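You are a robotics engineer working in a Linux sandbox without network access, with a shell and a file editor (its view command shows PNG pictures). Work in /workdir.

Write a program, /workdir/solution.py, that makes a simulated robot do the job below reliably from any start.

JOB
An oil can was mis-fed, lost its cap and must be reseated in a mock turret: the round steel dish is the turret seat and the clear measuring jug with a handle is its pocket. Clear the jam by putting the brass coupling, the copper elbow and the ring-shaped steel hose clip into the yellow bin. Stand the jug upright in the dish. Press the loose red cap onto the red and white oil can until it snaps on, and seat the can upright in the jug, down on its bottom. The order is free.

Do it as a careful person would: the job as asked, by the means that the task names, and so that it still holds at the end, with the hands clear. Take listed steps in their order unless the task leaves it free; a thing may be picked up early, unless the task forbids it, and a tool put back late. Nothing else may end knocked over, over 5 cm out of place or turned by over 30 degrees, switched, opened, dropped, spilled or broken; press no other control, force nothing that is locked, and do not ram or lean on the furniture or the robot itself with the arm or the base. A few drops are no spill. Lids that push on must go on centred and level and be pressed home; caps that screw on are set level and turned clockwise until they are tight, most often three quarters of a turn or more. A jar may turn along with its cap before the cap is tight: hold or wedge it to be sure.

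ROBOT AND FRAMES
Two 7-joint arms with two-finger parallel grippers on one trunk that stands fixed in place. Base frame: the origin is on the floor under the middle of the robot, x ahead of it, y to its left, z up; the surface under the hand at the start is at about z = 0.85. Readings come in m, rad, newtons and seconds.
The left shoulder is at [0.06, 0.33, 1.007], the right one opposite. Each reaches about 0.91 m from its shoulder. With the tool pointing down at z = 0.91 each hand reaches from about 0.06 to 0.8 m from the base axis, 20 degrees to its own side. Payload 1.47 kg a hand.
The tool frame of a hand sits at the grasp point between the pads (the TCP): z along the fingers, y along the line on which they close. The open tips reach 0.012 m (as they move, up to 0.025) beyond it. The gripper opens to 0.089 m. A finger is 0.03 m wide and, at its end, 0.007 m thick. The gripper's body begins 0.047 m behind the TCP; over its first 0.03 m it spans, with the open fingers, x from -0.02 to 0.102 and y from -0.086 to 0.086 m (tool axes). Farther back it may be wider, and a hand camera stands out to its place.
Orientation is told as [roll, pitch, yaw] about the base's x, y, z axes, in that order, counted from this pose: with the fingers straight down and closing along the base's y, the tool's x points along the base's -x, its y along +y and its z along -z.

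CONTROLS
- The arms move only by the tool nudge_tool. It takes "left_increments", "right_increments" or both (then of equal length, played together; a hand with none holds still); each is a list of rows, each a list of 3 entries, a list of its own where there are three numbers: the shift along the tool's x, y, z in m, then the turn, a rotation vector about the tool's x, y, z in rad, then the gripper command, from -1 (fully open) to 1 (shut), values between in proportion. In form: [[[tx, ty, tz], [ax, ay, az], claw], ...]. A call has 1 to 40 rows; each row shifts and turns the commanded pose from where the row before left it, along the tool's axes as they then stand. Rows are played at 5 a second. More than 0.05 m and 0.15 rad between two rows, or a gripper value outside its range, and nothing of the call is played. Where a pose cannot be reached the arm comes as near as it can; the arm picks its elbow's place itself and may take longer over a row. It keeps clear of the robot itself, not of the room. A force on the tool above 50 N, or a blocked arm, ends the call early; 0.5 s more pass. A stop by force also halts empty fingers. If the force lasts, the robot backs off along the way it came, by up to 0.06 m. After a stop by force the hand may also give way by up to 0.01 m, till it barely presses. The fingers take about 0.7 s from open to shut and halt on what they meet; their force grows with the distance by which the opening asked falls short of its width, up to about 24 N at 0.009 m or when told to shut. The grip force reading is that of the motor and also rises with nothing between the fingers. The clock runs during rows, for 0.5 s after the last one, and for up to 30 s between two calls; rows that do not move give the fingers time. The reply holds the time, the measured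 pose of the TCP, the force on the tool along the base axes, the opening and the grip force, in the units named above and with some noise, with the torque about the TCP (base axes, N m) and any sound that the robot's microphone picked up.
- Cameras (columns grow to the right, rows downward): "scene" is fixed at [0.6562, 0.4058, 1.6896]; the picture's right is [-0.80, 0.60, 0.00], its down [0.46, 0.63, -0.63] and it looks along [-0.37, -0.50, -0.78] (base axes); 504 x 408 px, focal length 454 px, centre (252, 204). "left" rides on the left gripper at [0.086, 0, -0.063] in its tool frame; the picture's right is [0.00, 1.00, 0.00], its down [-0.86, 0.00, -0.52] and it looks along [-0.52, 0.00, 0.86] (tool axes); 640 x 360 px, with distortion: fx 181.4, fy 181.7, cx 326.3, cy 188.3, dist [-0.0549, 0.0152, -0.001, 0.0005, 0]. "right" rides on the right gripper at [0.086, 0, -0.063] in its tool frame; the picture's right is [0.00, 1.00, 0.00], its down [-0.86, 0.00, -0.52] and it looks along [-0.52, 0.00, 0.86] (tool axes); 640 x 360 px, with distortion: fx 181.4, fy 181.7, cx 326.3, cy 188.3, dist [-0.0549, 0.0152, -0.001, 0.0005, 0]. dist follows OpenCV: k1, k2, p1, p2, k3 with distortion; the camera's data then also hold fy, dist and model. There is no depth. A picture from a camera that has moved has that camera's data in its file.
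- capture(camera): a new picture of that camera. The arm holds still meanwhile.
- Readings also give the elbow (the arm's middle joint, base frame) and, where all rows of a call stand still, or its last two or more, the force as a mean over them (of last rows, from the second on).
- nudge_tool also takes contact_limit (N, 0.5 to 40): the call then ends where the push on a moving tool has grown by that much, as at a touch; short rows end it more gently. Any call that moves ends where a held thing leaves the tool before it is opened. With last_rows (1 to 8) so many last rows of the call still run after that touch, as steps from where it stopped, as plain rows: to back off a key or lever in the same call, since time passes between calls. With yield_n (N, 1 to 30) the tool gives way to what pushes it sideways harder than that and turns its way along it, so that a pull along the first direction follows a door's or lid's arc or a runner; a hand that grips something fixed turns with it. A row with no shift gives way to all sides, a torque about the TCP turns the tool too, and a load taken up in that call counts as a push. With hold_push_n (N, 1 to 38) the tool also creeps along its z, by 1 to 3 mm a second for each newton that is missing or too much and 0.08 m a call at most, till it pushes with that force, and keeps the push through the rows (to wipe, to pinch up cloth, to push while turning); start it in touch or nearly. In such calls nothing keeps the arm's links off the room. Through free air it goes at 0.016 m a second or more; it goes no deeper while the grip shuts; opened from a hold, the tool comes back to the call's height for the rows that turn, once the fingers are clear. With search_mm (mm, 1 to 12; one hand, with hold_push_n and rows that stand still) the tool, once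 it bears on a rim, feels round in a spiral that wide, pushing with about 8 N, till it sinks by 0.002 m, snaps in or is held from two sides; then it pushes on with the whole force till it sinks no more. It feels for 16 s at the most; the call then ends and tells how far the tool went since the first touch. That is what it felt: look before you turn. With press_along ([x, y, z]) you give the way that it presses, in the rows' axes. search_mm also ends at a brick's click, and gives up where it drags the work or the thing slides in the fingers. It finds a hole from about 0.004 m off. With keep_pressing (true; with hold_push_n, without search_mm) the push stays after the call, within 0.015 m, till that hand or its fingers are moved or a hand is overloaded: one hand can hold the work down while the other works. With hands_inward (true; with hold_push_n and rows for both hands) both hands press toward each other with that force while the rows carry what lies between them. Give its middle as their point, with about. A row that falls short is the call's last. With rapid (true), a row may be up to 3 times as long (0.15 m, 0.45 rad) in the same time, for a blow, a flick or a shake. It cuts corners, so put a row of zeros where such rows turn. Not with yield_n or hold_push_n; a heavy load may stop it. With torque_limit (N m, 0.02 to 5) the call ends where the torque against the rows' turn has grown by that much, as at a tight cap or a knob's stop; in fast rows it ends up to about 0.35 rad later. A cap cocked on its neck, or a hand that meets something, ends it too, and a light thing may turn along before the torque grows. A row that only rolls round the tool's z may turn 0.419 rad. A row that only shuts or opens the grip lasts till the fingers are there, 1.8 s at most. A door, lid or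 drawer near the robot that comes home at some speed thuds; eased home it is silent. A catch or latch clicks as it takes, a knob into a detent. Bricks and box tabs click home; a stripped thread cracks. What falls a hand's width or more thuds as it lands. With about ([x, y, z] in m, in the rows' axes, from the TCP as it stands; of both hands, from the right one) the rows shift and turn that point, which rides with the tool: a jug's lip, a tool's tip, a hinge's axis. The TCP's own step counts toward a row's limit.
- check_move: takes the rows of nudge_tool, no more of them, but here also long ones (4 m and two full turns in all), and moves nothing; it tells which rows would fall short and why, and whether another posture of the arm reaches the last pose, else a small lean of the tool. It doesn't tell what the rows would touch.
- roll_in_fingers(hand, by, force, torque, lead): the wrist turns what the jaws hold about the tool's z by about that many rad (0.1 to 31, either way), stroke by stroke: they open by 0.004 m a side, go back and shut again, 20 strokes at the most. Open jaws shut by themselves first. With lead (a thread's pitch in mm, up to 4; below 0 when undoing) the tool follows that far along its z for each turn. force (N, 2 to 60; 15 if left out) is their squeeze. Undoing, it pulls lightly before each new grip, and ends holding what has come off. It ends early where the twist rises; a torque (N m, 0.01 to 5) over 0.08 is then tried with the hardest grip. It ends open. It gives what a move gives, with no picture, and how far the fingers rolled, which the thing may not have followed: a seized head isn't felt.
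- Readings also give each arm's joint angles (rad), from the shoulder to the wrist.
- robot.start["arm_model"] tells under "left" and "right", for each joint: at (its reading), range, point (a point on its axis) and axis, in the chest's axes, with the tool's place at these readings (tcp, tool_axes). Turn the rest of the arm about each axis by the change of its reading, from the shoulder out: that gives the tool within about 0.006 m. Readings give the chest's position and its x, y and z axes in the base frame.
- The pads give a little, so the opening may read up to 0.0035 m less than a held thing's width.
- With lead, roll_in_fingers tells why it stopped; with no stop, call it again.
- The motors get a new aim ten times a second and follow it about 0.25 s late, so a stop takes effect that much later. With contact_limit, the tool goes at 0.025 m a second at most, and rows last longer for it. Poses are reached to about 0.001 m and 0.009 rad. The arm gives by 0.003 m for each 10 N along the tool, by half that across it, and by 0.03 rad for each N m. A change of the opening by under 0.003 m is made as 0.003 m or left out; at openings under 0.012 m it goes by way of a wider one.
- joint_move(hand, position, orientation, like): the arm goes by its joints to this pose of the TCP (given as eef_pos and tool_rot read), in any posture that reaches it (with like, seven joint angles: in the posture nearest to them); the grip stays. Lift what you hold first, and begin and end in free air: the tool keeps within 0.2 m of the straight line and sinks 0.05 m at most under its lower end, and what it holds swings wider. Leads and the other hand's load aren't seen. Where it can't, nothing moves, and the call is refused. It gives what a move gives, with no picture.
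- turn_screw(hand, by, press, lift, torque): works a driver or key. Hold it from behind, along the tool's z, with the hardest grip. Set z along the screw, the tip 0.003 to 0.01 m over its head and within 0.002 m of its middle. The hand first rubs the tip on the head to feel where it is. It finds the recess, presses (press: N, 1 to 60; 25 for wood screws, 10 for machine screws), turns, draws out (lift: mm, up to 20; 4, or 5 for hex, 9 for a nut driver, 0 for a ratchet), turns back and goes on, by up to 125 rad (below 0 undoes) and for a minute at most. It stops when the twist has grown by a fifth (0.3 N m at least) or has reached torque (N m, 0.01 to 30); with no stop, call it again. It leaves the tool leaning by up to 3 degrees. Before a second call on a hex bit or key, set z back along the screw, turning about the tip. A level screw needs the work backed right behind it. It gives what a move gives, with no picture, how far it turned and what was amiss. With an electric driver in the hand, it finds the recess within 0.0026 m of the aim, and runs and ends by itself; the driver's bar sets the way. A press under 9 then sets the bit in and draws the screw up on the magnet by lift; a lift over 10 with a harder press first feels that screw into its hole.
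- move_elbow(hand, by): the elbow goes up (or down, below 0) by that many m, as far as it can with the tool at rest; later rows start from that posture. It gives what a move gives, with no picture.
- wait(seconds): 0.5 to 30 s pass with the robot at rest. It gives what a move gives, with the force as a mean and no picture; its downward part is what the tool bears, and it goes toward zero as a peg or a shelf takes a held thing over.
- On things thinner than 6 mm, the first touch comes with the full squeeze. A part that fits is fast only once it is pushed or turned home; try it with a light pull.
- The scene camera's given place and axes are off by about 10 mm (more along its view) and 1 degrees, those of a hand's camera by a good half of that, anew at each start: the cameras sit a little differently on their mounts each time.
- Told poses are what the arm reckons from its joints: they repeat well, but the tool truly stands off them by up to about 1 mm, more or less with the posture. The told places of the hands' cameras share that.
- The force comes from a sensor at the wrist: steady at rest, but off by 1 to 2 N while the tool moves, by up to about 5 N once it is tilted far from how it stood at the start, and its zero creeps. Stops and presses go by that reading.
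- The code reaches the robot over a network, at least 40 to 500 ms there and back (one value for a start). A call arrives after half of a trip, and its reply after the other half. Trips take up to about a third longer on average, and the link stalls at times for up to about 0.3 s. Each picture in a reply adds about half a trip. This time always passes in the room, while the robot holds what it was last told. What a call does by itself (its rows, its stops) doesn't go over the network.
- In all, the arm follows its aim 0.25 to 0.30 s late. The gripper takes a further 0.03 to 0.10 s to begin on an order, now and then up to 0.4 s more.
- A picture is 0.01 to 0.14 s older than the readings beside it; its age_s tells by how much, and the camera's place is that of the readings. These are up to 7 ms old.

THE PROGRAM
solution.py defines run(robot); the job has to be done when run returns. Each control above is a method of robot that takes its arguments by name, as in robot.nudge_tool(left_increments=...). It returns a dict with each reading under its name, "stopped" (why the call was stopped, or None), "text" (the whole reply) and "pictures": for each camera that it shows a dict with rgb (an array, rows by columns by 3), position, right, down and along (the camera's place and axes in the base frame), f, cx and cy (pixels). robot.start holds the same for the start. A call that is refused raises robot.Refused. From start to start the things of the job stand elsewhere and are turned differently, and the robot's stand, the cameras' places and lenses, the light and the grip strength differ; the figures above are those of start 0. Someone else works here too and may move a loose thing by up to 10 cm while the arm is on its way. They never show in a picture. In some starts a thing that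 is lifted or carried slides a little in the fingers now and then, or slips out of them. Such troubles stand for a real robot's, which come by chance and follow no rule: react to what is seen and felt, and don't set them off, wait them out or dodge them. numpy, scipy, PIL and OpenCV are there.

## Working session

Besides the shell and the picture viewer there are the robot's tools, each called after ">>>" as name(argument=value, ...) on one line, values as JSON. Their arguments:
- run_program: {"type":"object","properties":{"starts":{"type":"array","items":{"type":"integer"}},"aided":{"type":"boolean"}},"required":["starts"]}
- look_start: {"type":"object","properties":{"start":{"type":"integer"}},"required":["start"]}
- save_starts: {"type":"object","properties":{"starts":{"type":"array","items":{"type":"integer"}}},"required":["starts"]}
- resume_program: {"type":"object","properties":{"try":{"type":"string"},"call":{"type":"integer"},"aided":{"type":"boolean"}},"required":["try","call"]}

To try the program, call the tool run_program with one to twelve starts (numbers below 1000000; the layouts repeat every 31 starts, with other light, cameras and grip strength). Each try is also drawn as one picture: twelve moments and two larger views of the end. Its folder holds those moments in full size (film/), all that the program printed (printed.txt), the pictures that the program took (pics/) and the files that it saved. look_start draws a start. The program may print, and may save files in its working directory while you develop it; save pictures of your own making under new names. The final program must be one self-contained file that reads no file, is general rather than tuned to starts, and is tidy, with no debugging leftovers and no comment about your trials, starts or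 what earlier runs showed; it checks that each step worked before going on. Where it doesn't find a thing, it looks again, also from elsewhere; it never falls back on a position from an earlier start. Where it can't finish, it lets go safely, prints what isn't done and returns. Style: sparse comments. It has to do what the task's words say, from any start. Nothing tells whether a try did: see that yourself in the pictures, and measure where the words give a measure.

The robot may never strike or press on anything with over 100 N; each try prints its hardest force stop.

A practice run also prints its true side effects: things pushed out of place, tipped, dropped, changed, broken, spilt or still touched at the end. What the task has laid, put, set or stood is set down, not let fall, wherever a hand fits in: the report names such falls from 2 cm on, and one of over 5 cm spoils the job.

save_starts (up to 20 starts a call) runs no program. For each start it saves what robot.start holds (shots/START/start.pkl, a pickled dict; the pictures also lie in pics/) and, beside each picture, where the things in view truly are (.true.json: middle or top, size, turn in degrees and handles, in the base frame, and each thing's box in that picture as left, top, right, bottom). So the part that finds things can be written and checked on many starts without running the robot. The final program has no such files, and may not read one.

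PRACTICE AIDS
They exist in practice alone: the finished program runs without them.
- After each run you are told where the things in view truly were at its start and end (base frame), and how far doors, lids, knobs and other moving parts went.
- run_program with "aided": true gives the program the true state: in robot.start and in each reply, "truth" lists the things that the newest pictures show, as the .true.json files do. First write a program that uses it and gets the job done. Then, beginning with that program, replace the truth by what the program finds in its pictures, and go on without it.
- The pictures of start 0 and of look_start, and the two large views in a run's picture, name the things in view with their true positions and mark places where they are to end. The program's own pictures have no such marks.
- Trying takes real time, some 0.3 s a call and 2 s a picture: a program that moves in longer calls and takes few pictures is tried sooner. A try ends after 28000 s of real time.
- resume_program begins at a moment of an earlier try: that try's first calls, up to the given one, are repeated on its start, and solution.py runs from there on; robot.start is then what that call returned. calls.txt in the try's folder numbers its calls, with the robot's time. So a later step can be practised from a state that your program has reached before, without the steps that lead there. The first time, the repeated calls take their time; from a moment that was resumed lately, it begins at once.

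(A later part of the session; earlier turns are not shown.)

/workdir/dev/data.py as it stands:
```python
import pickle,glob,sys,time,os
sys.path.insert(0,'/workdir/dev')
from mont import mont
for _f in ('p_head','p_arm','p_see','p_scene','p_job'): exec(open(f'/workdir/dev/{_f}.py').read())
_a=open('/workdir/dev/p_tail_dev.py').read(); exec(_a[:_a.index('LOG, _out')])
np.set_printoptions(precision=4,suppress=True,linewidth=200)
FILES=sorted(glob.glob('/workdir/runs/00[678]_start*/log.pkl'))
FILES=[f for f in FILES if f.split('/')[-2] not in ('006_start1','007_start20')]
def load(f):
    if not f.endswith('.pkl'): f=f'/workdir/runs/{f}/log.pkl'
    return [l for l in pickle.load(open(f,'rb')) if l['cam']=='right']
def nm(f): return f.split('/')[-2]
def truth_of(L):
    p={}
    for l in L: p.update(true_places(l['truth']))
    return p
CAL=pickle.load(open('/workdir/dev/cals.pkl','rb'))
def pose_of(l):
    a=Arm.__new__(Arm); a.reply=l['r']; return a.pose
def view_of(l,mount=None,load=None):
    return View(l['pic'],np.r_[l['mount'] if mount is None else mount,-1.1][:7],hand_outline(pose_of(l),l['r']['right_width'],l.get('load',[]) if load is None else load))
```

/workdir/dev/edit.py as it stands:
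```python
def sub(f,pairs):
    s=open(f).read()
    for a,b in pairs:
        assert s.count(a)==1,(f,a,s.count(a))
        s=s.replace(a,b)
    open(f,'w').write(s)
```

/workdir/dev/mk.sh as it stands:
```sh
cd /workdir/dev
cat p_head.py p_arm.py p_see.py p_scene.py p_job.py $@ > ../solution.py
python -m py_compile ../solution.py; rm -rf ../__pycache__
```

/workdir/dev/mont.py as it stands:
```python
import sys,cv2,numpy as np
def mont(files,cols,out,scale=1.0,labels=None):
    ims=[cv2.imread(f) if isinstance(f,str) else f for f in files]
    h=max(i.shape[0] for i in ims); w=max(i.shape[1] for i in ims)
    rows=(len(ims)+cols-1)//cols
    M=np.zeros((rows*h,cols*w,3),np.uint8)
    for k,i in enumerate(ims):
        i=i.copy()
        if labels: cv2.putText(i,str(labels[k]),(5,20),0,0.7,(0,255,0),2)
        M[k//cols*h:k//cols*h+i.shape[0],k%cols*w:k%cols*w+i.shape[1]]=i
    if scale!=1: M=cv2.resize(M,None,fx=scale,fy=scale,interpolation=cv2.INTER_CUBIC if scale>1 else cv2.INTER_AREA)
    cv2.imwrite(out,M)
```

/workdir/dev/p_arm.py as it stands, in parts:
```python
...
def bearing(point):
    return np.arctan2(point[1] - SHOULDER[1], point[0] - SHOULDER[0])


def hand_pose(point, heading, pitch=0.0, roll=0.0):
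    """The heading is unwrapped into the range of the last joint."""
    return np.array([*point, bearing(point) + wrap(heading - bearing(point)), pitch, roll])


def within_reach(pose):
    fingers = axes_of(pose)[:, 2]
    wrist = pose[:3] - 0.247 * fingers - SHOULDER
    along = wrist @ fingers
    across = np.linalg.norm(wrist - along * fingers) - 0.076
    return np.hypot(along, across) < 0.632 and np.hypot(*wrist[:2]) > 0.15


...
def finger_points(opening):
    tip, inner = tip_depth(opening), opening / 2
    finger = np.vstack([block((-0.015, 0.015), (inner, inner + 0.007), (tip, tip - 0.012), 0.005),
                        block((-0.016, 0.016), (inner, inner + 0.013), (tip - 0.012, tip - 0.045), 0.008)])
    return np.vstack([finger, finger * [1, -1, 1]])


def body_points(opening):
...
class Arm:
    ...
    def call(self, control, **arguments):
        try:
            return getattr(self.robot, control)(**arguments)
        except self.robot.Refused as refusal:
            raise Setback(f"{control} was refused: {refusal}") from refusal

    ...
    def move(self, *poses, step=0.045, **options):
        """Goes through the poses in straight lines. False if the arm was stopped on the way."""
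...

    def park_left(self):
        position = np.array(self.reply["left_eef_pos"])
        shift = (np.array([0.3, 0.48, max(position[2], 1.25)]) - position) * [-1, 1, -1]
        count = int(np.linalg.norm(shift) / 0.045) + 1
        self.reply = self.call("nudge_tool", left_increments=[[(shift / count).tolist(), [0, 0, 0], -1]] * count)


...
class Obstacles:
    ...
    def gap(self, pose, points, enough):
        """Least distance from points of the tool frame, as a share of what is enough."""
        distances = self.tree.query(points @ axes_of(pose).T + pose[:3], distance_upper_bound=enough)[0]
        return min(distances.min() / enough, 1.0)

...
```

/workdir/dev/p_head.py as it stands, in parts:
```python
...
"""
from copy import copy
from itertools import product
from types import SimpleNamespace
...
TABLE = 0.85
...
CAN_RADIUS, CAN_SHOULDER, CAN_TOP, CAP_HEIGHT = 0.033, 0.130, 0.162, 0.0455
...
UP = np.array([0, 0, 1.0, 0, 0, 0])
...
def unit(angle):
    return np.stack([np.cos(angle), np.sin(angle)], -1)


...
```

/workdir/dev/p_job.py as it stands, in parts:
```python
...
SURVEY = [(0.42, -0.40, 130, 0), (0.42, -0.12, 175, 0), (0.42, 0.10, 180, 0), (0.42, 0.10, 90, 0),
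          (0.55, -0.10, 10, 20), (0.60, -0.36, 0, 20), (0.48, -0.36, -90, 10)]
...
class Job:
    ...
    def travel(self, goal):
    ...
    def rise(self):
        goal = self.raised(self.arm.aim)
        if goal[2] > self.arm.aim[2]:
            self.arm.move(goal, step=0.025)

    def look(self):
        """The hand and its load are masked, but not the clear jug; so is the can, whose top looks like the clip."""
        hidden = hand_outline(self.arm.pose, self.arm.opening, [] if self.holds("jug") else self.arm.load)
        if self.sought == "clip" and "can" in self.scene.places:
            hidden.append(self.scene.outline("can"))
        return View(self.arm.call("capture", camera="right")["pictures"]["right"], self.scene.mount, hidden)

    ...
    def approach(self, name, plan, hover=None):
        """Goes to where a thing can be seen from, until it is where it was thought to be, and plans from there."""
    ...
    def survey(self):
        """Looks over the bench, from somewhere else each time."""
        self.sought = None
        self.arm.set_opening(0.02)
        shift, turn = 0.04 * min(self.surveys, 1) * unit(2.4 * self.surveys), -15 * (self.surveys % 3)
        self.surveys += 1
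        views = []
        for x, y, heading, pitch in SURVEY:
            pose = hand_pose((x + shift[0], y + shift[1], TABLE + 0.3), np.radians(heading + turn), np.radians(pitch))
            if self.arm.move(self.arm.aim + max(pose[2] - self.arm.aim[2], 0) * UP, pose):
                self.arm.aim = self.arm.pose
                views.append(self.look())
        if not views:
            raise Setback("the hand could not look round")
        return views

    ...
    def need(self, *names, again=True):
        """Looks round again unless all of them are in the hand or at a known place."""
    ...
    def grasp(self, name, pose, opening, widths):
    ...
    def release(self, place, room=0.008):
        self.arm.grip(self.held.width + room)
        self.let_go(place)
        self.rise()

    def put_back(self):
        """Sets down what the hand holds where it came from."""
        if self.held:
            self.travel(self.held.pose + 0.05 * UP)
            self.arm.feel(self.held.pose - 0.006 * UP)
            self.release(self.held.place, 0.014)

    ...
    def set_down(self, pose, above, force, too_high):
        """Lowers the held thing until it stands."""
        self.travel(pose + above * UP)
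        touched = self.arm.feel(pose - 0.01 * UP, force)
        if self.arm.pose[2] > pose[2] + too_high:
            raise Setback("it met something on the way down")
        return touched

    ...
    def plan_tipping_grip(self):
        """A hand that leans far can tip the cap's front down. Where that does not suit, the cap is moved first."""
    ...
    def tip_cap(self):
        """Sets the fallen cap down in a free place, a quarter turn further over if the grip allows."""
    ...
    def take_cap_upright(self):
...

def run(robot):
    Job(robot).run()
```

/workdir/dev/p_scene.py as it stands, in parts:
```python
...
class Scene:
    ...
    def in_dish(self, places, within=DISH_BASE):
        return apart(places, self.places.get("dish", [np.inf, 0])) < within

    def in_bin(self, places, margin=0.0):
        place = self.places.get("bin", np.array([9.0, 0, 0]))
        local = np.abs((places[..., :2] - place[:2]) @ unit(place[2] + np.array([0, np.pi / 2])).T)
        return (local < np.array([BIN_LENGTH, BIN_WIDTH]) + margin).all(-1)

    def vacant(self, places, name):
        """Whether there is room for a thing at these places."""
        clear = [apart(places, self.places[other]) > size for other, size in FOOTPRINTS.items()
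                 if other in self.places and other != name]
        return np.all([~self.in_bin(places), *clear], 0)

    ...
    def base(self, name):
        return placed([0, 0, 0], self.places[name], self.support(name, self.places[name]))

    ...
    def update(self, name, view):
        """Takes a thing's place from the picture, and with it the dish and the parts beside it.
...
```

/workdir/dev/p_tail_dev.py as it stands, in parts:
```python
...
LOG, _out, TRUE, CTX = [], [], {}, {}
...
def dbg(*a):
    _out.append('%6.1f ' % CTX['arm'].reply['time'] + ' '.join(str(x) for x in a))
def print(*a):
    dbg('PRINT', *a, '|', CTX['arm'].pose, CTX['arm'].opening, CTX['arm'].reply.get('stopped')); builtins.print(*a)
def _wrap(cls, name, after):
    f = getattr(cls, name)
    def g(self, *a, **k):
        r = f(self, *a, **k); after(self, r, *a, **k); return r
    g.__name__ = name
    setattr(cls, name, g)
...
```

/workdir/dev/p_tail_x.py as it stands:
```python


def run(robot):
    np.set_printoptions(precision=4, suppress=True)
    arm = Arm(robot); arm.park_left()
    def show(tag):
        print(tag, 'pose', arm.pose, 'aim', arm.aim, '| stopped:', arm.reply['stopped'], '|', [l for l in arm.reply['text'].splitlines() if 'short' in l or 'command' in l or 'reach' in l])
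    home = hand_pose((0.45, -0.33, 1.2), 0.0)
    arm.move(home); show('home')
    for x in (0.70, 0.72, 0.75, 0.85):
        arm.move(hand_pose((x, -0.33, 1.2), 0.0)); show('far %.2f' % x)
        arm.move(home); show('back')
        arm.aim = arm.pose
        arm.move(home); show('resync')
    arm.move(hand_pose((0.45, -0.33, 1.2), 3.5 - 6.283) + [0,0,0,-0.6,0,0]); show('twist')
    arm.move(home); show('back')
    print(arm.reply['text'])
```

```bash
cd /workdir/dev; python - <<'E'
from edit import sub
sub('p_head.py',[('from copy import copy\n','from contextlib import suppress\nfrom copy import copy\n')])
sub('p_job.py',[
('''        shift, turn = 0.04 * min(self.surveys, 1) * unit(2.4 * self.surveys), -15 * (self.surveys % 3)
        self.surveys += 1
        views = []
        for x, y, heading, pitch in SURVEY:
            pose = hand_pose((x + shift[0], y + shift[1], TABLE + 0.3), np.radians(heading + turn), np.radians(pitch))
            if self.arm.move(self.arm.aim + max(pose[2] - self.arm.aim[2], 0) * UP, pose):
                self.arm.aim = self.arm.pose
                views.append(self.look())
''','''        shift = 0.04 * min(self.surveys, 1) * np.array([*unit(2.4 * self.surveys), 0, 0, 0, 0])
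        turn, views = -15 * (self.surveys % 3), []
        self.surveys += 1
        for x, y, heading, pitch in SURVEY:
            pose = hand_pose((x, y, TABLE + 0.3), np.radians(heading + turn), np.radians(pitch))
            with suppress(Setback):
                self.travel(pose + shift if within_reach(pose + shift) else pose)
                views.append(self.look())
'''),
('''                    self.rise()
                    self.arm.aim = self.arm.pose
''','''                    self.rise()
                    self.arm.unlock()
                    self.arm.aim = self.arm.pose
'''),
])
sub('p_arm.py',[
('''    def park_left(self):''','''    def unlock(self):
        """An elbow that has gone through the straight does not bend back by itself."""
        if self.reply["right_joint angles"][3] < 0.15:
            start = self.robot.start
            self.reply = self.call("joint_move", hand="right", position=list(start["right_eef_pos"]),
                                   orientation=list(start["right_tool_rot"]), like=list(start["right_joint angles"]))

    def park_left(self):''')])
open('p_tail_x.py','w').write('''

def run(robot):
    job = Job(robot)
    arm = job.arm
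    print(arm.pose, arm.reply["right_joint angles"])
    robot.start = dict(robot.start)
    robot.start.update({"right_eef_pos": [0.3226, -0.3319, 1.2063], "right_tool_rot": [0.002, 0.0, 0.0],
                        "right_joint angles": [1.363, -0.897, -0.555, 1.815, -0.494, 2.087, -2.407]})
    arm.unlock()
    arm.aim = arm.pose
    print(arm.pose, arm.reply["right_joint angles"], arm.reply["text"][:600])
    for k in range(7):
        v = job.survey()
        print(len(v), arm.reply["time"], arm.reply["right_joint angles"])
''')
E
sh mk.sh p_tail_x.py; tail -3 ../runs/028_start5/calls.txt; python - <<'E'
import pickle,glob
for f in sorted(glob.glob('/workdir/shots/*/start.pkl'))[:40:4]:
    s=pickle.load(open(f,'rb')); print(f,s['right_eef_pos'],s['right_tool_rot'],s['right_joint angles'])
E
```

```text
197 462.6 s nudge_tool
198 463.8 s nudge_tool
199 465.0 s nudge_tool
/workdir/shots/0/start.pkl [0.3226, -0.3319, 1.2063] [0.002, 0.0, 0.0] [1.363, -0.897, -0.555, 1.815, -0.494, 2.087, -2.407]
/workdir/shots/12/start.pkl [0.3052, -0.3478, 1.209] [0.002, 0.0, 0.0] [-1.082, -0.792, 0.445, 1.859, 0.346, 2.0, 2.531]
/workdir/shots/16/start.pkl [0.2782, -0.2755, 1.2314] [0.0, 0.002, 0.0] [1.147, -0.763, -0.37, 1.794, -0.286, 2.058, -2.407]
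/workdir/shots/2/start.pkl [0.3282, -0.3795, 1.231] [0.0, 0.0, 0.002] [-1.019, -0.618, 0.429, 1.723, 0.267, 1.977, 2.588]
/workdir/shots/23/start.pkl [0.3273, -0.3298, 1.2294] [0.0, 0.0, 0.0] [-0.946, -0.667, 0.463, 1.735, 0.309, 2.0, 2.7]
/workdir/shots/28/start.pkl [0.3192, -0.3785, 1.248] [0.002, 0.0, 0.002] [1.442, -0.895, -0.56, 1.602, -0.569, 2.265, -2.464]
/workdir/shots/31/start.pkl [0.3066, -0.3956, 1.2763] [0.002, 0.0, 0.0] [-1.148, -0.565, 0.424, 1.529, 0.264, 2.122, 2.498]
/workdir/shots/35/start.pkl [0.3103, -0.343, 1.2153] [0.0, -0.002, 0.002] [-1.164, -0.801, 0.482, 1.817, 0.38, 2.033, 2.501]
/workdir/shots/39/start.pkl [0.2728, -0.2812, 1.2422] [0.0, 0.0, 0.0] [1.14, -0.757, -0.361, 1.756, -0.283, 2.093, -2.414]
/workdir/shots/7/start.pkl [0.3087, -0.2405, 1.2866] [0.0, 0.0, 0.0] [1.368, -0.545, -0.496, 1.45, -0.302, 2.161, -2.379]
```

>>> resume_program(try="028_start5", call=184)

```text
start 5: the program ran to its end; ended at 724 s after 134 calls; force stops 0; side effects: oil spray/cap on the floor; oil spray/cap was dropped, not set down; picture: runs/029_start5/film.png
truly, at the start (base frame, m): fluxed brass coupling middle [0.38, -0.3, 0.878], turned 166.0 degrees; parts bin middle [0.374, -0.572, 0.912], turned 15.0 degrees; copper elbow middle [0.366, -0.356, 0.876], turned 166.0 degrees; hose clip middle [0.58, -0.352, 0.856], turned 126.0 degrees; measuring jug middle [0.388, 0.141, 0.922], turned 132.0 degrees; steel parts dish middle [0.373, -0.329, 0.871], turned 166.0 degrees; penetrating oil can middle [0.49, -0.09, 0.931], turned 58.0 degrees; lid middle [0.36, -0.1, 0.873], turned 0.0 degrees; washing-up liquid middle [0.67, -0.06, 0.962], turned -90.0 degrees
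truly, at the end (base frame, m): fluxed brass coupling middle [0.367, -0.627, 0.868], turned 15.0 degrees; parts bin middle [0.374, -0.572, 0.912], turned 15.0 degrees; copper elbow middle [0.415, -0.606, 0.866], turned 95.0 degrees; hose clip middle [0.58, -0.352, 0.856], turned 126.0 degrees; measuring jug middle [0.365, -0.317, 0.936], turned 131.0 degrees; steel parts dish middle [0.373, -0.329, 0.871], turned 166.0 degrees; penetrating oil can middle [0.49, -0.09, 0.931], turned 58.0 degrees; copper pipe offcut middle [0.393, -0.548, 0.862], turned -72.0 degrees; copper pipe offcut middle [0.359, -0.545, 0.862], turned -75.0 degrees; washing-up liquid middle [0.67, -0.06, 0.962], turned -90.0 degrees; copper pipe offcut middle [0.343, -0.562, 0.862], turned -78.0 degrees; kitchen scale tare button middle [0.384, 0.325, 0.869], slid to -0.0 (shut 0.0, open 0.002); lab beaker middle [0.801, -0.2, 0.897], turned 0.0 degrees; kitchen scale middle [0.47, 0.38, 0.859], turned -90.0 degrees
truly, parts that move: kitchen scale tare button slides from 0 (shut) to 2 (open) mm: -0 at the start, -0 to -0 on the way, -0 at the end
[ 0.5892     -0.0571      1.1559      0.22631305  0.10319057 -0.06067631] [0.557, 0.848, 2.695, -0.056, -2.82, 2.161, 0.234]
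[ 0.3227     -0.3323      1.206       3.14359265  0.005       0.        ] [1.335, -0.881, -0.555, 1.815, -0.48, 2.079, -2.429] time: 439.2
left_eef_pos: [0.3003, 0.4796, 1.251]
left_tool_rot: [0.0, 0.002, 0.0]
left_force: [0.4, -0.6, -0.5]
left_moment: [0.1, 0.05, 0.0]
left_width: 0.0888
left_gripper_force: 0.1
left_joint angles: [1.14, -0.876, -0.607, 1.543, -0.614, 2.279, -2.848]
left_elbow: [0.0049, 0.5218, 1.2282]
right_eef_pos: [0.3227, -0.3323, 1.206]
right_tool_rot: [0.0, 0.005, 0.002]
right_force: [0.5, 0.0, -0.1]
right_moment: [-0.01, 0.07, 0.0]
right_width: 0.0199
right_gripper_force: 0.1
right_joint angles: [1.335, -0.881, -0.555, 1.815, -0.48, 2.079, -2.429]
right_elbow: [0.0409, -0.5289, 1.2281]
chest pos
7 473.5 [1.407, 0.84, -2.108, 1.663, 0.6, 1.791, 0.923]
7 514.5 [1.415, 0.963, -2.194, 1.686, 0.654, 1.925, 1.126]
7 555.7 [1.086, 0.963, -2.098, 1.525, 0.733, 1.974, 1.253]
7 598.9 [1.283, 0.949, -2.089, 1.548, 0.744, 1.894, 0.923]
7 639.6 [1.323, 1.03, -2.243, 1.724, 0.689, 1.941, 0.986]
7 680.2 [1.049, 0.911, -1.993, 1.412, 0.735, 1.967, 1.354]
7 723.3 [1.374, 1.016, -2.19, 1.66, 0.737, 1.922, 0.869]
```

```bash
cd /workdir/dev; cat > p_tail_lie.py <<'E'


# Practice only: lays the cap on its side somewhere, with any heading.
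def clear(self, name):
    self.scene.wanted.remove(name); self.scene.places.pop(name, None)
Job.clear = clear
def stand_jug(self): pass
Job.stand_jug = stand_jug
def seat_can(self): pass
Job.seat_can = seat_can
_cap_can = Job.cap_can
def lay(self, rng):
    self.need('cap', 'can')
    self.approach('cap', self.plan_cap_grip)
    self.scene.forms['cap'] = 'upturned cap'
    pose, opening, _ = self.plan_tipping_grip()
    self.grasp('cap', pose, opening, (0.058, 0.07))
    self.tip_cap()
    self.approach('cap', self.plan_cap_grip)
    if self.scene.forms['cap'] != 'lying cap': return lay(self, rng)
    middle = self.scene.base('cap') + [0, 0, CAN_RADIUS]
    pose = hand_pose(middle + [0, 0, 0.01], self.scene.places['cap'][2] + np.pi)
    self.grasp('cap', pose, 0.085, (0.058, 0.07))
    obstacles = self.scene.obstacles()
    while True:
        spot = np.array([rng.uniform(0.33, 0.68), rng.uniform(-0.35, 0.12), TABLE + CAN_RADIUS])
        pose = hand_pose(spot + [0, 0, 0.01], rng.uniform(-np.pi, np.pi))
        room = obstacles.tree.query(spot)[0]
        if 0.05 < room < 0.09 and abs(pose[3] - bearing(pose)) < 2.7 and within_reach(pose + 0.15 * UP) and not self.scene.in_dish(spot) and not self.scene.in_bin(spot) and self.scene.vacant(spot, 'cap') \
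                and obstacles.gap(pose, np.vstack([finger_points(0.08), body_points(0.08)]), 0.015) > 0.99: break
    self.set_down(pose, 0.04, 2, 0.012)
    self.release([*spot[:2] + rng.uniform(-0.05, 0.05, 2), 0], 0.016)
    self.arm.move(self.arm.aim + 0.05 * UP)
    self.scene.forms['cap'] = 'cap'
    dbg('LAID', spot, pose[3], room)
def cap_can(self):
    rng = CTX.setdefault('rng', np.random.default_rng(int(abs(self.arm.pose[0]) * 1e7)))
    while CTX.get('n', 0) < 3:
        if not CTX.get('laid'):
            lay(self, rng); CTX['laid'] = 1
        self.need('cap', 'can')
        self.take_cap_upright()
        CTX['laid'] = 0; CTX['n'] = CTX.get('n', 0) + 1
        builtins.print('upright', CTX['n'], round(self.arm.reply['time']))
        if CTX['n'] < 3: self.put_back()
    return _cap_can(self)
Job.cap_can = cap_can
_wrap(Job, 'tip_cap', lambda s, r: dbg('TIPPED', s.scene.forms['cap']))
_ffc = fit_fallen_cap
def fit_fallen_cap(*a):
    r = _ffc(*a); dbg('  fallen', r.form, '%.2f' % r.score, r.place, 'true', TRUE.get('cap')); return r
E
sh mk.sh p_tail_dev.py p_tail_lie.py
```

```text
(no output)
```

>>> run_program(starts=[3,7,12,18], aided=true)

```text
start 3: the program ran to its end; ended at 268 s after 113 calls; force stops 0; side effects: none; picture: runs/030_start3/film.png
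truly, at the start (base frame, m): fluxed brass coupling middle [0.457, -0.201, 0.878], turned -167.0 degrees; parts bin middle [0.467, -0.44, 0.912], turned 90.0 degrees; copper elbow middle [0.47, -0.257, 0.876], turned -167.0 degrees; hose clip middle [0.636, -0.182, 0.856], turned 161.0 degrees; measuring jug middle [0.446, 0.118, 0.922], turned -105.0 degrees; steel parts dish middle [0.464, -0.23, 0.871], turned -167.0 degrees; penetrating oil can middle [0.512, -0.04, 0.931], turned 82.0 degrees; washing-up liquid middle [0.67, -0.01, 0.962], turned -90.0 degrees; lid middle [0.36, -0.05, 0.873], turned 0.0 degrees
truly, at the end (base frame, m): fluxed brass coupling middle [0.457, -0.201, 0.878], turned -167.0 degrees; parts bin middle [0.467, -0.44, 0.912], turned 90.0 degrees; copper elbow middle [0.471, -0.257, 0.876], turned -167.0 degrees; hose clip middle [0.636, -0.182, 0.856], turned 161.0 degrees; measuring jug middle [0.446, 0.118, 0.922], turned -105.0 degrees; steel parts dish middle [0.464, -0.23, 0.871], turned -167.0 degrees; penetrating oil can middle [0.512, -0.04, 0.931], turned 82.0 degrees; lid middle [0.306, -0.094, 0.873], turned -8.0 degrees; kitchen scale tare button middle [0.384, 0.375, 0.869], slid to -0.0 (shut 0.0, open 0.002); kitchen scale middle [0.47, 0.43, 0.859], turned -90.0 degrees
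truly, parts that move: kitchen scale tare button slides from 0 (shut) to 2 (open) mm: -0 at the start, -0 to -0 on the way, -0 at the end
cap can: it met something on the way down
cap can: the cap has to be found again
cap can: it met something on the way down
cap can: it slipped out of the fingers
cap can: it met something on the way down
cap can: the cap has to be found again
cap can: the fingers did not get all the way down
cap can: the arm fell short
cap can: the fingers did not get all the way down
Not done: the cap is not on the can; the can is not seated in the jug.

start 7: the program ran to its end; ended at 545 s after 243 calls; force stops 0; side effects: none; picture: runs/030_start7/film.png
truly, at the start (base frame, m): fluxed brass coupling middle [0.417, -0.232, 0.878], turned 110.0 degrees; parts bin middle [0.47, -0.447, 0.912], turned 90.0 degrees; copper elbow middle [0.363, -0.252, 0.876], turned 110.0 degrees; hose clip middle [0.6, -0.282, 0.856], turned 49.0 degrees; measuring jug middle [0.405, 0.211, 0.922], turned 176.0 degrees; steel parts dish middle [0.389, -0.242, 0.871], turned 110.0 degrees; penetrating oil can middle [0.585, -0.079, 0.931], turned -68.0 degrees; lid middle [0.41, -0.1, 0.873], turned 0.0 degrees; washing-up liquid middle [0.72, -0.06, 0.962], turned -90.0 degrees; funnel middle [0.74, 0.14, 0.912], turned 30.0 degrees
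truly, at the end (base frame, m): fluxed brass coupling middle [0.417, -0.232, 0.878], turned 110.0 degrees; parts bin middle [0.47, -0.447, 0.912], turned 90.0 degrees; copper elbow middle [0.363, -0.252, 0.876], turned 110.0 degrees; hose clip middle [0.6, -0.282, 0.856], turned 49.0 degrees; measuring jug middle [0.405, 0.211, 0.922], turned 176.0 degrees; steel parts dish middle [0.389, -0.242, 0.871], turned 110.0 degrees; penetrating oil can middle [0.587, -0.078, 0.931], turned -68.0 degrees; lid middle [0.587, -0.078, 1.003], turned 102.0 degrees; washing-up liquid middle [0.72, -0.06, 0.962], turned -90.0 degrees; lab beaker middle [0.798, -0.157, 0.897], turned 0.0 degrees; funnel middle [0.74, 0.14, 0.912], turned 30.0 degrees; kitchen scale tare button middle [0.434, 0.325, 0.869], slid to -0.0 (shut 0.0, open 0.002)
truly, parts that move: kitchen scale tare button slides from 0 (shut) to 2 (open) mm: -0 at the start, -0 to -0 on the way, -0 at the end
upright 1 241
upright 2 368
upright 3 514
Done.

start 12: the program ran to its end; ended at 562 s after 227 calls; force stops 0; side effects: none; picture: runs/030_start12/film.png
truly, at the start (base frame, m): fluxed brass coupling middle [0.432, -0.319, 0.878], turned 107.0 degrees; parts bin middle [0.393, -0.582, 0.912], turned -26.0 degrees; copper elbow middle [0.376, -0.336, 0.876], turned 107.0 degrees; hose clip middle [0.566, -0.348, 0.856], turned 79.0 degrees; measuring jug middle [0.51, 0.054, 0.922], turned 14.0 degrees; steel parts dish middle [0.403, -0.328, 0.871], turned 107.0 degrees; penetrating oil can middle [0.685, -0.432, 0.931], turned -150.0 degrees; lid middle [0.41, -0.1, 0.873], turned 0.0 degrees; copper pipe offcut middle [0.4, -0.552, 0.862], turned -116.0 degrees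; copper pipe offcut middle [0.423, -0.577, 0.862], turned -113.0 degrees
truly, at the end (base frame, m): fluxed brass coupling middle [0.432, -0.319, 0.878], turned 107.0 degrees; parts bin middle [0.393, -0.582, 0.912], turned -26.0 degrees; copper elbow middle [0.376, -0.336, 0.876], turned 107.0 degrees; hose clip middle [0.566, -0.348, 0.856], turned 79.0 degrees; measuring jug middle [0.51, 0.054, 0.922], turned 14.0 degrees; steel parts dish middle [0.403, -0.328, 0.871], turned 107.0 degrees; penetrating oil can middle [0.685, -0.432, 0.931], turned -150.0 degrees; lid middle [0.381, -0.133, 0.882], turned 102.0 degrees; washing-up liquid middle [0.72, -0.06, 0.962], turned -90.0 degrees; kitchen scale tare button middle [0.434, 0.325, 0.869], slid to -0.0 (shut 0.0, open 0.002)
truly, parts that move: kitchen scale tare button slides from 0 (shut) to 2 (open) mm: -0 at the start, -0 to -0 on the way, -0 at the end
upright 1 218
cap can: the arm fell short
cap can: the cap has to be found again
cap can: it slipped out of the fingers
cap can: it slipped out of the fingers
cap can: the arm fell short
cap can: the arm fell short
cap can: the grip missed
cap can: the grip missed
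cap can: the grip missed
Not done: the cap is not on the can; the can is not seated in the jug.

start 18: the program ran to its end; ended at 560 s after 243 calls; force stops 0; side effects: none; picture: runs/030_start18/film.png
truly, at the start (base frame, m): fluxed brass coupling middle [0.339, -0.246, 0.878], turned -94.0 degrees; parts bin middle [0.372, -0.44, 0.912], turned 90.0 degrees; copper elbow middle [0.397, -0.25, 0.876], turned -94.0 degrees; hose clip middle [0.553, -0.155, 0.856], turned -2.0 degrees; measuring jug middle [0.341, 0.194, 0.922], turned 141.0 degrees; steel parts dish middle [0.369, -0.248, 0.871], turned -94.0 degrees; penetrating oil can middle [0.536, -0.035, 0.931], turned 121.0 degrees; copper pipe offcut middle [0.354, -0.415, 0.862], turned 3.0 degrees; copper pipe offcut middle [0.342, -0.447, 0.862], turned 0.0 degrees; copper pipe offcut middle [0.354, -0.467, 0.862], turned -3.0 degrees; lid middle [0.36, -0.05, 0.873], turned 0.0 degrees
truly, at the end (base frame, m): fluxed brass coupling middle [0.339, -0.246, 0.878], turned -94.0 degrees; parts bin middle [0.372, -0.44, 0.912], turned 90.0 degrees; copper elbow middle [0.397, -0.25, 0.876], turned -94.0 degrees; hose clip middle [0.553, -0.155, 0.856], turned -2.0 degrees; measuring jug middle [0.341, 0.194, 0.922], turned 141.0 degrees; steel parts dish middle [0.369, -0.248, 0.871], turned -94.0 degrees; penetrating oil can middle [0.538, -0.037, 0.931], turned 121.0 degrees; lid middle [0.538, -0.037, 1.003], turned 173.0 degrees; washing-up liquid middle [0.67, -0.01, 0.962], turned -90.0 degrees; lab beaker middle [0.7, -0.15, 0.897], turned 0.0 degrees; funnel middle [0.69, 0.19, 0.912], turned 30.0 degrees; kitchen scale tare button middle [0.384, 0.375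, 0.869], slid to -0.0 (shut 0.0, open 0.002)
truly, parts that move: kitchen scale tare button slides from 0 (shut) to 2 (open) mm: -0 at the start, -0 to -0 on the way, -0 at the end
upright 1 217
upright 2 375
upright 3 528
Done.
```

```bash
cd /workdir; for s in 3 12; do echo "== $s"; awk '/STEP cap_can/{f=1} f' runs/030_start$s/dbg.txt | grep "fallen\|TIPPED\|PRINT\|take\|set_down\|STOP\|LAID\|choose\|touch" | cut -c1-150| awk '{k=$1 $2} {if(k==p && /fallen/)next} {p=k; print}' | ( [ $s = 12 ] && awk '$1>217' || cat ) | head -48; done
```

```text
== 3
  57.2   choose [ 0.3612 -0.0509  0.8741  2.0944  0.      0.    ]
  68.8   choose [ 0.3593 -0.0502  0.8741  2.0944  0.      0.    ]
  68.8   choose [ 0.3541 -0.0554  0.8794  0.7854  0.8378  0.    ]
  83.8 take cap 0.0661
  83.8   choose [ 0.4657 -0.2426  0.8904  0.5557 -0.7348  0.    ]
  90.0   touch [ 0.4656 -0.2425  0.9293] [0.0, -0.1, 0.7]
  91.0 PRINT cap can: it met something on the way down | [ 0.4656 -0.2425  0.9293  0.5566 -0.733   0.    ] 0.0655 stopped in row 2 (right hand): the f
  92.3 PRINT cap can: the cap has to be found again | [ 0.4663 -0.2423  1.001   0.5566 -0.735   0.    ] 0.0655 None
  98.7   touch [ 0.3529 -0.0566  0.8789] [-0.3, -0.6, 1.3]
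 105.0   choose [ 0.3541 -0.0554  0.8794  0.7854  0.8378  0.    ]
 106.9   fallen cap 2.00 [ 0.3564 -0.0522 -0.19  ] true [ 0.358  -0.051  -0.1222]
 106.9   choose [ 0.3564 -0.0521  0.8741  1.5708  0.      0.    ]
 106.9   choose [ 0.3515 -0.0578  0.8794  0.8572  0.8378  0.    ]
 113.2   fallen cap 1.67 [ 0.3561 -0.0523  0.0002] true [ 0.358  -0.051  -0.1222]
 116.7   fallen cap 1.28 [ 0.3562 -0.0525 -0.0784] true [ 0.358  -0.051  -0.1222]
 119.7 take cap 0.0647
 119.7   choose [ 0.4657 -0.2426  0.8904  0.5557 -0.7318  0.    ]
 125.9   touch [ 0.465  -0.2434  0.932 ] [-0.1, -0.3, 2.0]
 126.9 PRINT cap can: it met something on the way down | [ 0.465  -0.2434  0.932   0.5523 -0.735   0.0015] 0.0647 stopped in row 2 (right hand): the f
 128.2   STOP stopped in row 22 (right hand): the held thing left the tool; the commanded pose is now the measured one
 133.6 PRINT cap can: it slipped out of the fingers | [ 0.3508 -0.0594  0.9284  0.8608  0.836   0.0047] 0.0528 stopped in row 22 (right hand): the hel
 134.9   choose [ 0.3459 -0.065   0.8794  0.8572  0.8378  0.    ]
 137.2   fallen cap 2.00 [ 0.3029 -0.0956  0.1911] true [ 0.305  -0.094  -0.1396]
 137.2   choose [ 0.303  -0.0956  0.8741  0.7854  0.      0.    ]
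 141.3   fallen cap 2.00 [ 0.3047 -0.094  -0.0589] true [ 0.305  -0.094  -0.1396]
 141.3   choose [ 0.3047 -0.094   0.8741  0.7854  0.      0.    ]
 141.3   choose [ 0.3006 -0.1002  0.8794  0.9883  0.8378  0.    ]
 149.6   fallen cap 2.00 [ 0.303  -0.096  -0.0256] true [ 0.305  -0.094  -0.1396]
 153.3   fallen cap 1.72 [ 0.3032 -0.0961 -0.1098] true [ 0.305  -0.094  -0.1396]
 156.1 take cap 0.0661
 156.1   choose [ 0.4665 -0.2448  0.8904  0.2066 -0.7318  0.    ]
 167.9   touch [ 0.4671 -0.2439  0.9287] [0.2, -0.3, 0.7]
 169.0 PRINT cap can: it met something on the way down | [ 0.4671 -0.2439  0.9287  0.2069 -0.731  -0.0015] 0.0661 stopped in row 2 (right hand): the f
 170.2 PRINT cap can: the cap has to be found again | [ 0.4667 -0.244   1.0001  0.2089 -0.731  -0.0015] 0.0661 None
 177.4   touch [ 0.3013 -0.0998  0.8788] [0.0, 0.0, 0.8]
 218.1   choose [ 0.3054 -0.097   0.8741 -1.5708  0.      0.    ]
 229.3   fallen cap 2.00 [ 0.3058 -0.0936 -0.0094] true [ 0.306  -0.094  -0.1396]
 229.3   choose [ 0.3058 -0.0936  0.8741 -1.5708  0.      0.    ]
 229.3   choose [ 0.3005 -0.0988  0.8794  0.776   0.8378  0.    ]
 242.6   fallen cap 2.00 [ 0.3035 -0.0952 -0.1168] true [ 0.306  -0.094  -0.1396]
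 242.6 PRINT cap can: the fingers did not get all the way down | [ 0.3006 -0.1006  0.9765  0.7749  0.841  -0.0033] 0.0853 None
 244.9   choose [ 0.2986 -0.0955  0.8794  0.2524  0.8378  0.    ]
 247.7 PRINT cap can: the arm fell short | [ 0.2518 -0.0608  1.0089  0.5094  0.836  -0.0047] 0.0853 None
 247.7   choose [ 0.3038 -0.1008  0.8794  1.2996  0.8378  0.    ]
 251.8   fallen cap 1.94 [ 0.3051 -0.0953  0.2163] true [ 0.306  -0.094  -0.1396]
 251.8   choose [ 0.3051 -0.0953  0.8741  1.309   0.      0.    ]
 251.8   choose [ 0.3029 -0.1024  0.8794  1.2635  0.8378  0.    ]
 259.5   fallen cap 1.56 [ 0.3046 -0.0961 -0.271 ] true [ 0.306  -0.094  -0.1396]
== 12
 218.0 take cap 0.0657
 219.4   touch [ 0.423  -0.1297  0.8771] [0.6, 0.3, 0.3]
 226.3   choose [ 0.4209 -0.1303  0.8768  0.2618  0.2094  0.    ]
 228.6   fallen cap 2.00 [ 0.4221 -0.1298  0.0444] true [ 0.422  -0.129   2.7053]
 228.6   choose [ 0.4222 -0.1298  0.8768  0.2618  0.2094  0.    ]
 228.6   choose [ 0.4151 -0.132   0.8794  0.3062  0.8378  0.    ]
 236.1   fallen cap 1.56 [ 0.4201 -0.1309 -0.1677] true [ 0.422  -0.129   2.7053]
 241.0   fallen cap 1.72 [ 0.4198 -0.1311  0.175 ] true [ 0.422  -0.129   2.7053]
 244.3 take cap 0.066
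 244.3   choose [ 0.4266 -0.1297  0.8904  0.1564 -0.7348  0.    ]
 248.7 PRINT cap can: the arm fell short | [ 0.4212 -0.1307  1.0098  0.2066 -0.25    0.0039] 0.0653 None
 249.7 PRINT cap can: the cap has to be found again | [ 0.4213 -0.1307  1.0096  0.2086 -0.25    0.0039] 0.0653 None
 255.3   touch [ 0.4146 -0.1325  0.8795] [0.0, 0.2, 0.9]
 263.1   choose [ 0.4151 -0.132   0.8794  0.3062  0.8378  0.    ]
 265.7   fallen cap 1.89 [ 0.4206 -0.1305 -0.2624] true [ 0.422 -0.129  2.81 ]
 265.7   choose [ 0.4206 -0.1305  0.8768  0.2618  0.2094  0.    ]
 265.7   choose [ 0.4134 -0.1324  0.8794  0.2612  0.8378  0.    ]
 273.2   fallen cap 1.33 [ 0.42   -0.131   0.1098] true [ 0.422 -0.129  2.81 ]
 277.1   fallen cap 1.00 [ 0.4196 -0.131   0.0464] true [ 0.422 -0.129  2.81 ]
 280.1 take cap 0.0647
 280.1   choose [ 0.3865 -0.1294  0.8904  0.2078 -0.7328  0.    ]
 286.2   touch [ 0.385  -0.1295  0.893 ] [3.0, -1.6, -1.0]
 289.1 set_down True [-0.0015 -0.0001  0.0026 -0.0016 -0.0002  0.0037]
 292.5 TIPPED lying cap
 292.5   choose [ 0.3727 -0.1323  0.8897  0.2078  0.8378  0.    ]
 296.6   fallen lying cap 2.00 [ 0.3769 -0.1311  3.3438] true [ 0.379  -0.13    1.7802]
 296.6   choose [ 0.3769 -0.1311  0.893   0.2022  0.      0.    ]
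 303.9   fallen lying cap 1.22 [ 0.3748 -0.1296  5.2067] true [ 0.379  -0.13    1.7802]
 308.7   fallen lying cap 0.89 [ 0.3776 -0.1313  3.3502] true [ 0.379  -0.13    1.7802]
 311.6 take cap 0.0647
 311.6   STOP stopped in row 11 (right hand): the held thing left the tool; the commanded pose is now the measured one
 314.6 PRINT cap can: it slipped out of the fingers | [ 0.5014 -0.2199  1.0048  0.5286 -0.005   0.004 ] 0.0 stopped in row 11 (right hand): the held t
 349.7   choose [ 0.4927 -0.2163  0.8768 -1.8326  0.2094  0.    ]
 361.1   fallen upturned cap 1.41 [ 0.4921 -0.2158 -0.0401] true [ 0.492  -0.215   0.9948]
 361.1   choose [ 0.4921 -0.2158  0.8828 -1.8727  0.      0.    ]
 361.1   choose [ 0.4921 -0.2158  0.8828 -1.8727  0.      0.    ]
 367.8   fallen upturned cap 0.82 [ 0.4929 -0.2123 -0.0182] true [ 0.492  -0.215   0.9948]
 373.9 take cap 0.0657
 373.9   choose [ 0.46   -0.1308  0.8827  0.4621  0.002   0.    ]
 379.3   STOP stopped in row 6 (right hand): the held thing left the tool; the commanded pose is now the measured one
 381.2 PRINT cap can: it slipped out of the fingers | [ 0.4714 -0.1594  0.9934 -0.3246  0.     -0.002 ] 0.0165 stopped in row 6 (right hand): the held
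 381.2   choose [ 0.4643 -0.1572  0.8794 -0.3019  0.8378  0.    ]
 384.9   fallen upturned cap 1.50 [ 0.4694 -0.1622 -0.0247] true [ 0.47   -0.161   2.5307]
 384.9   choose [ 0.4622 -0.1601  0.8794 -0.2865  0.8378  0.    ]
 384.9   choose [ 0.4622 -0.1601  0.8794 -0.2865  0.8378  0.    ]
 393.9   fallen upturned cap 1.59 [ 0.4678 -0.1615  0.0958] true [ 0.47   -0.161   2.5307]
 397.9   fallen upturned cap 1.23 [ 0.4678 -0.1616 -0.0322] true [ 0.47   -0.161   2.5307]
 400.8 take cap 0.0657
```

```bash
cd /workdir; awk '/STEP cap_can/{f=1} f' runs/030_start12/dbg.txt | grep "fallen\|TIPPED\|PRINT\|take\|set_down\|STOP\|LAID\|choose\|touch" | cut -c1-150| awk '{k=$1 $2} {if(k==p && /fallen/)next} {p=k; print}' | awk '$1>400' | head -48; python - <<'E'
import pickle
s=pickle.load(open('/workdir/shots/12/start.pkl','rb'))
m=s['arm_model']['right']
print([ (j['range']) for j in m['joints']] if 'joints' in m else m)
E
awk '$2>240 && $2<252' runs/030_start12/calls.txt; cd dev; python - <<'E'
from data import *
for l in load('030_start12'):
    if 225<l['r']['time']<300 or l['r']['time']>380: print('%.0f'%l['r']['time'],pose_of(l),np.array(l['r']['right_elbow']),np.round(l['r']['right_joint angles'],2))
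E
```

```text
 400.8 take cap 0.0657
 400.8   choose [ 0.3865 -0.1294  0.8905  0.2078 -0.7298  0.    ]
 407.5   touch [ 0.3854 -0.1295  0.8917] [2.8, -2.0, -0.8]
 410.5 set_down True [-0.0011 -0.0001  0.0012 -0.0019  0.0018  0.003 ]
 413.9 TIPPED lying cap
 413.9   choose [ 0.3727 -0.1323  0.8897  0.2078  0.8378  0.    ]
 417.9   fallen lying cap 1.78 [ 0.3793 -0.1321  0.2137] true [ 0.38   -0.132   1.7802]
 417.9   choose [ 0.372  -0.1337  0.8897  0.2137  0.8378  0.    ]
 425.0 PRINT cap can: the arm fell short | [ 0.3211 -0.1042  0.982   1.1731  0.574  -0.0101] 0.0848 None
 425.0   choose [ 0.372  -0.1337  0.8897  0.2137  0.8378  0.    ]
 430.8 PRINT cap can: the arm fell short | [ 0.3182 -0.1503  0.9795  0.3071  0.815  -0.0014] 0.0848 None
 471.2   choose [ 0.3811 -0.1318  0.8768 -1.8326  0.2094  0.    ]
 483.6   fallen lying cap 1.61 [ 0.3803 -0.1315  0.2072] true [ 0.38   -0.132   1.7802]
 483.6   choose [ 0.3763 -0.1324  0.8921  0.2072  0.4189  0.    ]
 483.6   choose [ 0.3762 -0.1377  0.8794  0.9926  0.8378  0.    ]
 502.2   fallen lying cap 1.61 [ 0.3787 -0.1343  0.1965] true [ 0.38   -0.132   1.7802]
 506.2   fallen lying cap 0.67 [ 0.3761 -0.1404 -0.1992] true [ 0.38   -0.132   1.7802]
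 511.0 PRINT cap can: the grip missed | [ 0.3768 -0.1383  0.8792  0.9944  0.841  -0.002 ] 0.0851 None
 512.9   choose [ 0.3732 -0.1292  0.8794 -0.3164  0.8378  0.    ]
 518.6   fallen lying cap 1.78 [ 0.3786 -0.1273  0.2078] true [ 0.379  -0.127   1.7802]
 518.6   choose [ 0.3746 -0.1282  0.8921  0.2078  0.4189  0.    ]
 518.6   choose [ 0.3715 -0.125   0.8794 -0.3158  0.8378  0.    ]
 527.4   fallen lying cap 1.56 [ 0.3773 -0.1273  0.2125] true [ 0.379  -0.127   1.7802]
 531.7   fallen lying cap 0.56 [ 0.383  -0.1207  5.4432] true [ 0.379  -0.127   1.7802]
 536.4 PRINT cap can: the grip missed | [ 0.3714 -0.1241  0.8791 -0.3161  0.836  -0.0013] 0.0848 None
 538.3   choose [ 0.3786 -0.1273  0.8828 -0.3158  0.      0.    ]
 542.7   fallen lying cap 1.83 [ 0.3806 -0.1328  0.238 ] true [ 0.381  -0.132   1.7802]
 542.7   choose [ 0.3766 -0.1338  0.8921  0.238   0.4189  0.    ]
 542.7   choose [ 0.3806 -0.1328  0.8828 -0.2856  0.      0.    ]
 549.7   fallen lying cap 1.28 [ 0.3814 -0.1309  3.3608] true [ 0.381  -0.132   1.7802]
 557.6 PRINT cap can: the grip missed | [ 0.381  -0.1326  0.8822 -0.2916 -0.002  -0.001 ] 0.0855 None
 562.2 PRINT Not done: the cap is not on the can; the can is not seated in the jug. | [ 0.3814 -0.1319  1.1693 -0.2916 -0.002   0.    ] 0.0855 None
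{'at': [-1.08245, -0.79151, 0.44523, 1.85808, 0.34488, 2.00067, 2.53143], 'range': [[-3.05433, 3.05433], [-2.02458, 2.05949], [-3.05433, 3.05433], [-0.05236, 3.15905], [-3.05433, 3.05433], [-1.65806, 3.10669], [-3.05433, 3.05433]], 'point': [[0.06, -0.33, 0.0], [0.06, -0.33, 0.0], [-0.0378, -0.1459, 0.2059], [-0.0022, -0.1647, 0.2396], [0.2429, -0.3045, 0.4487], [0.2429, -0.3045, 0.4487], [0.3052, -0.3479, 0.3517]], 'axis': [[0.0, 0.0, 1.0], [0.8831, 0.4691, 0.0], [-0.3338, 0.6283, 0.7027], [0.6551, 0.6906, -0.3064], [0.7446, -0.5214, 0.4167], [0.5732, 0.8194, 0.0011], [0.0006, 0.0009, -1.0]], 'slides': [False, False, False, False, False, False, False], 'tcp': [0.3053, -0.3478, 0.2019], 'tool_axes': [[-1.0, 0.0002, -0.0006], [0.0002, 1.0, 0.0009], [0.0006, 0.0009, -1.0]]}
91 241.0 s nudge_tool
92 241.2 s capture
93 244.3 s nudge_tool
94 248.7 s nudge_tool
95 249.7 s nudge_tool
96 250.8 s nudge_tool
229 [ 0.3517 -0.1488  0.9761  0.267   0.209  -0.0029] [-0.0389 -0.403   1.2781] [ 0.62 -0.6  -0.02  2.61 -0.1   0.94  0.39]
236 [ 0.414  -0.1327  0.9192  0.3064  0.836  -0.002 ] [-0.0369 -0.276   1.2831] [-0.2  -0.5   0.7   3.   -0.36 -0.32  0.67]
241 [ 0.4143 -0.1325  0.8795  0.3069  0.836  -0.0034] [-0.0188 -0.1429  1.2251] [-0.92 -0.78  1.28  2.94 -0.83 -0.71  1.27]
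266 [ 0.3375 -0.156   0.9791  0.3033  0.834   0.0034] [-0.1329 -0.2689  1.2261] [-0.19 -0.9   0.46  2.75 -2.26 -0.5   2.48]
273 [ 0.412  -0.1325  0.918   0.2621  0.838  -0.0013] [-0.0091 -0.306   1.2959] [-0.02 -0.4   0.44  2.66 -2.26 -0.02  2.48]
277 [ 0.4116 -0.1329  0.8784  0.2621  0.838  -0.0013] [ 0.0289 -0.317   1.3029] [ 0.14 -0.26  0.34  2.69 -2.42  0.15  2.63]
297 [ 0.3027 -0.1467  0.9801  0.2059  0.834  -0.006 ] [-0.1179 -0.515   1.1578] [ 0.82 -1.22  0.08  3.12 -0.7   0.67  1.1 ]
385 [ 0.3876 -0.1338  0.9799 -0.3034  0.836   0.0047] [-0.1772 -0.2031  1.1339] [ 2.83  1.19 -1.96  2.74  0.6   0.62  0.65]
394 [ 0.462  -0.1601  0.9194 -0.2894  0.841   0.002 ] [-0.053  -0.189   1.2431] [ 2.52  0.7  -1.91  2.76 -0.24  0.12  1.22]
398 [ 0.4614 -0.1606  0.8792 -0.2874  0.841   0.002 ] [-0.0351 -0.1581  1.23  ] [ 2.35  0.73 -1.7   2.78 -0.22 -0.01  1.3 ]
418 [ 0.3041 -0.1464  0.9806  0.2064  0.836  -0.0047] [-0.2061 -0.2619  0.8909] [ 3.06  2.05 -2.03  3.04  1.3   1.27 -0.16]
441 [ 0.423  -0.4394  1.1499  1.7406 -0.003  -0.001 ] [ 0.0439 -0.2721  1.2989] [ 2.24  0.35 -2.67  1.82  0.15  1.63 -2.18]
445 [ 0.423  -0.1596  1.1501  2.5286 -0.002   0.001 ] [ 0.0241 -0.2591  1.2939] [ 2.54  0.36 -2.33  1.74  0.26  1.66 -2.33]
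449 [ 0.4239  0.0608  1.1499  2.6176 -0.002  -0.002 ] [ 0.1032 -0.1758  1.258 ] [ 1.61  0.48 -1.2   1.16  0.45  1.78 -2.07]
454 [ 0.4239  0.06    1.1496  1.0456  0.002  -0.002 ] [ 0.093  -0.1451  1.2379] [ 1.68  0.65 -1.5   1.14  0.68  1.87 -0.62]
462 [ 0.5539 -0.1405  1.1494 -0.3513  0.347  -0.0019] [ 0.084  -0.115   1.2111] [ 1.69  0.87 -1.95  1.58  0.76  1.51  0.2 ]
466 [ 0.6042 -0.4004  1.1493 -0.5263  0.347  -0.0019] [ 0.1681 -0.184   1.2431] [ 1.22  0.68 -1.83  1.58  0.68  1.38 -0.04]
471 [ 0.4834 -0.4     1.1492 -2.0929  0.174  -0.002 ] [ 0.201  -0.1531  1.2   ] [ 1.1   0.94 -2.08  1.53  0.7   1.96  1.26]
484 [ 0.3998 -0.0638  0.9761 -1.837   0.209  -0.002 ] [ 0.0291 -0.039   1.0588] [ 1.84  1.48 -2.05  1.87  1.09  2.02  1.63]
502 [ 0.3763 -0.1387  0.9191  0.9951  0.841  -0.0013] [-0.1058 -0.205   1.2199] [ 2.68  0.88 -2.31  2.92  1.72  1.01 -1.81]
506 [ 0.3764 -0.138   0.8787  0.9951  0.841  -0.0013] [-0.0739 -0.202   1.2401] [ 2.62  0.76 -2.17  2.93  1.89  0.96 -1.99]
519 [ 0.2974 -0.1036  0.9801 -0.3156  0.836   0.    ] [-0.2149 -0.2262  0.9598] [ 2.95  1.79 -1.94  2.69  0.89  1.22  0.57]
527 [ 0.3711 -0.1242  0.919  -0.3161  0.836  -0.0013] [-0.192  -0.1902  1.0819] [ 2.82  1.34 -1.7   2.77  0.91  0.65  0.63]
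532 [ 0.3714 -0.1243  0.879  -0.3161  0.836  -0.0013] [-0.1861 -0.182   1.0859] [ 2.78  1.29 -1.54  2.78  1.01  0.55  0.66]
543 [ 0.3242 -0.1089  0.9724 -0.3126 -0.002   0.    ] [-0.078  -0.2451  1.257 ] [ 2.83  0.68 -2.3   2.41  0.51  1.27  0.55]
550 [ 0.381  -0.1325  0.9222 -0.2896 -0.002  -0.001 ] [-0.015  -0.234   1.2791] [ 2.61  0.49 -2.14  2.42  0.48  1.06  0.46]
554 [ 0.3809 -0.1325  0.8821 -0.2916 -0.002  -0.001 ] [ 0.0041 -0.235   1.284 ] [ 2.54  0.42 -2.02  2.48  0.48  0.92  0.47]
```

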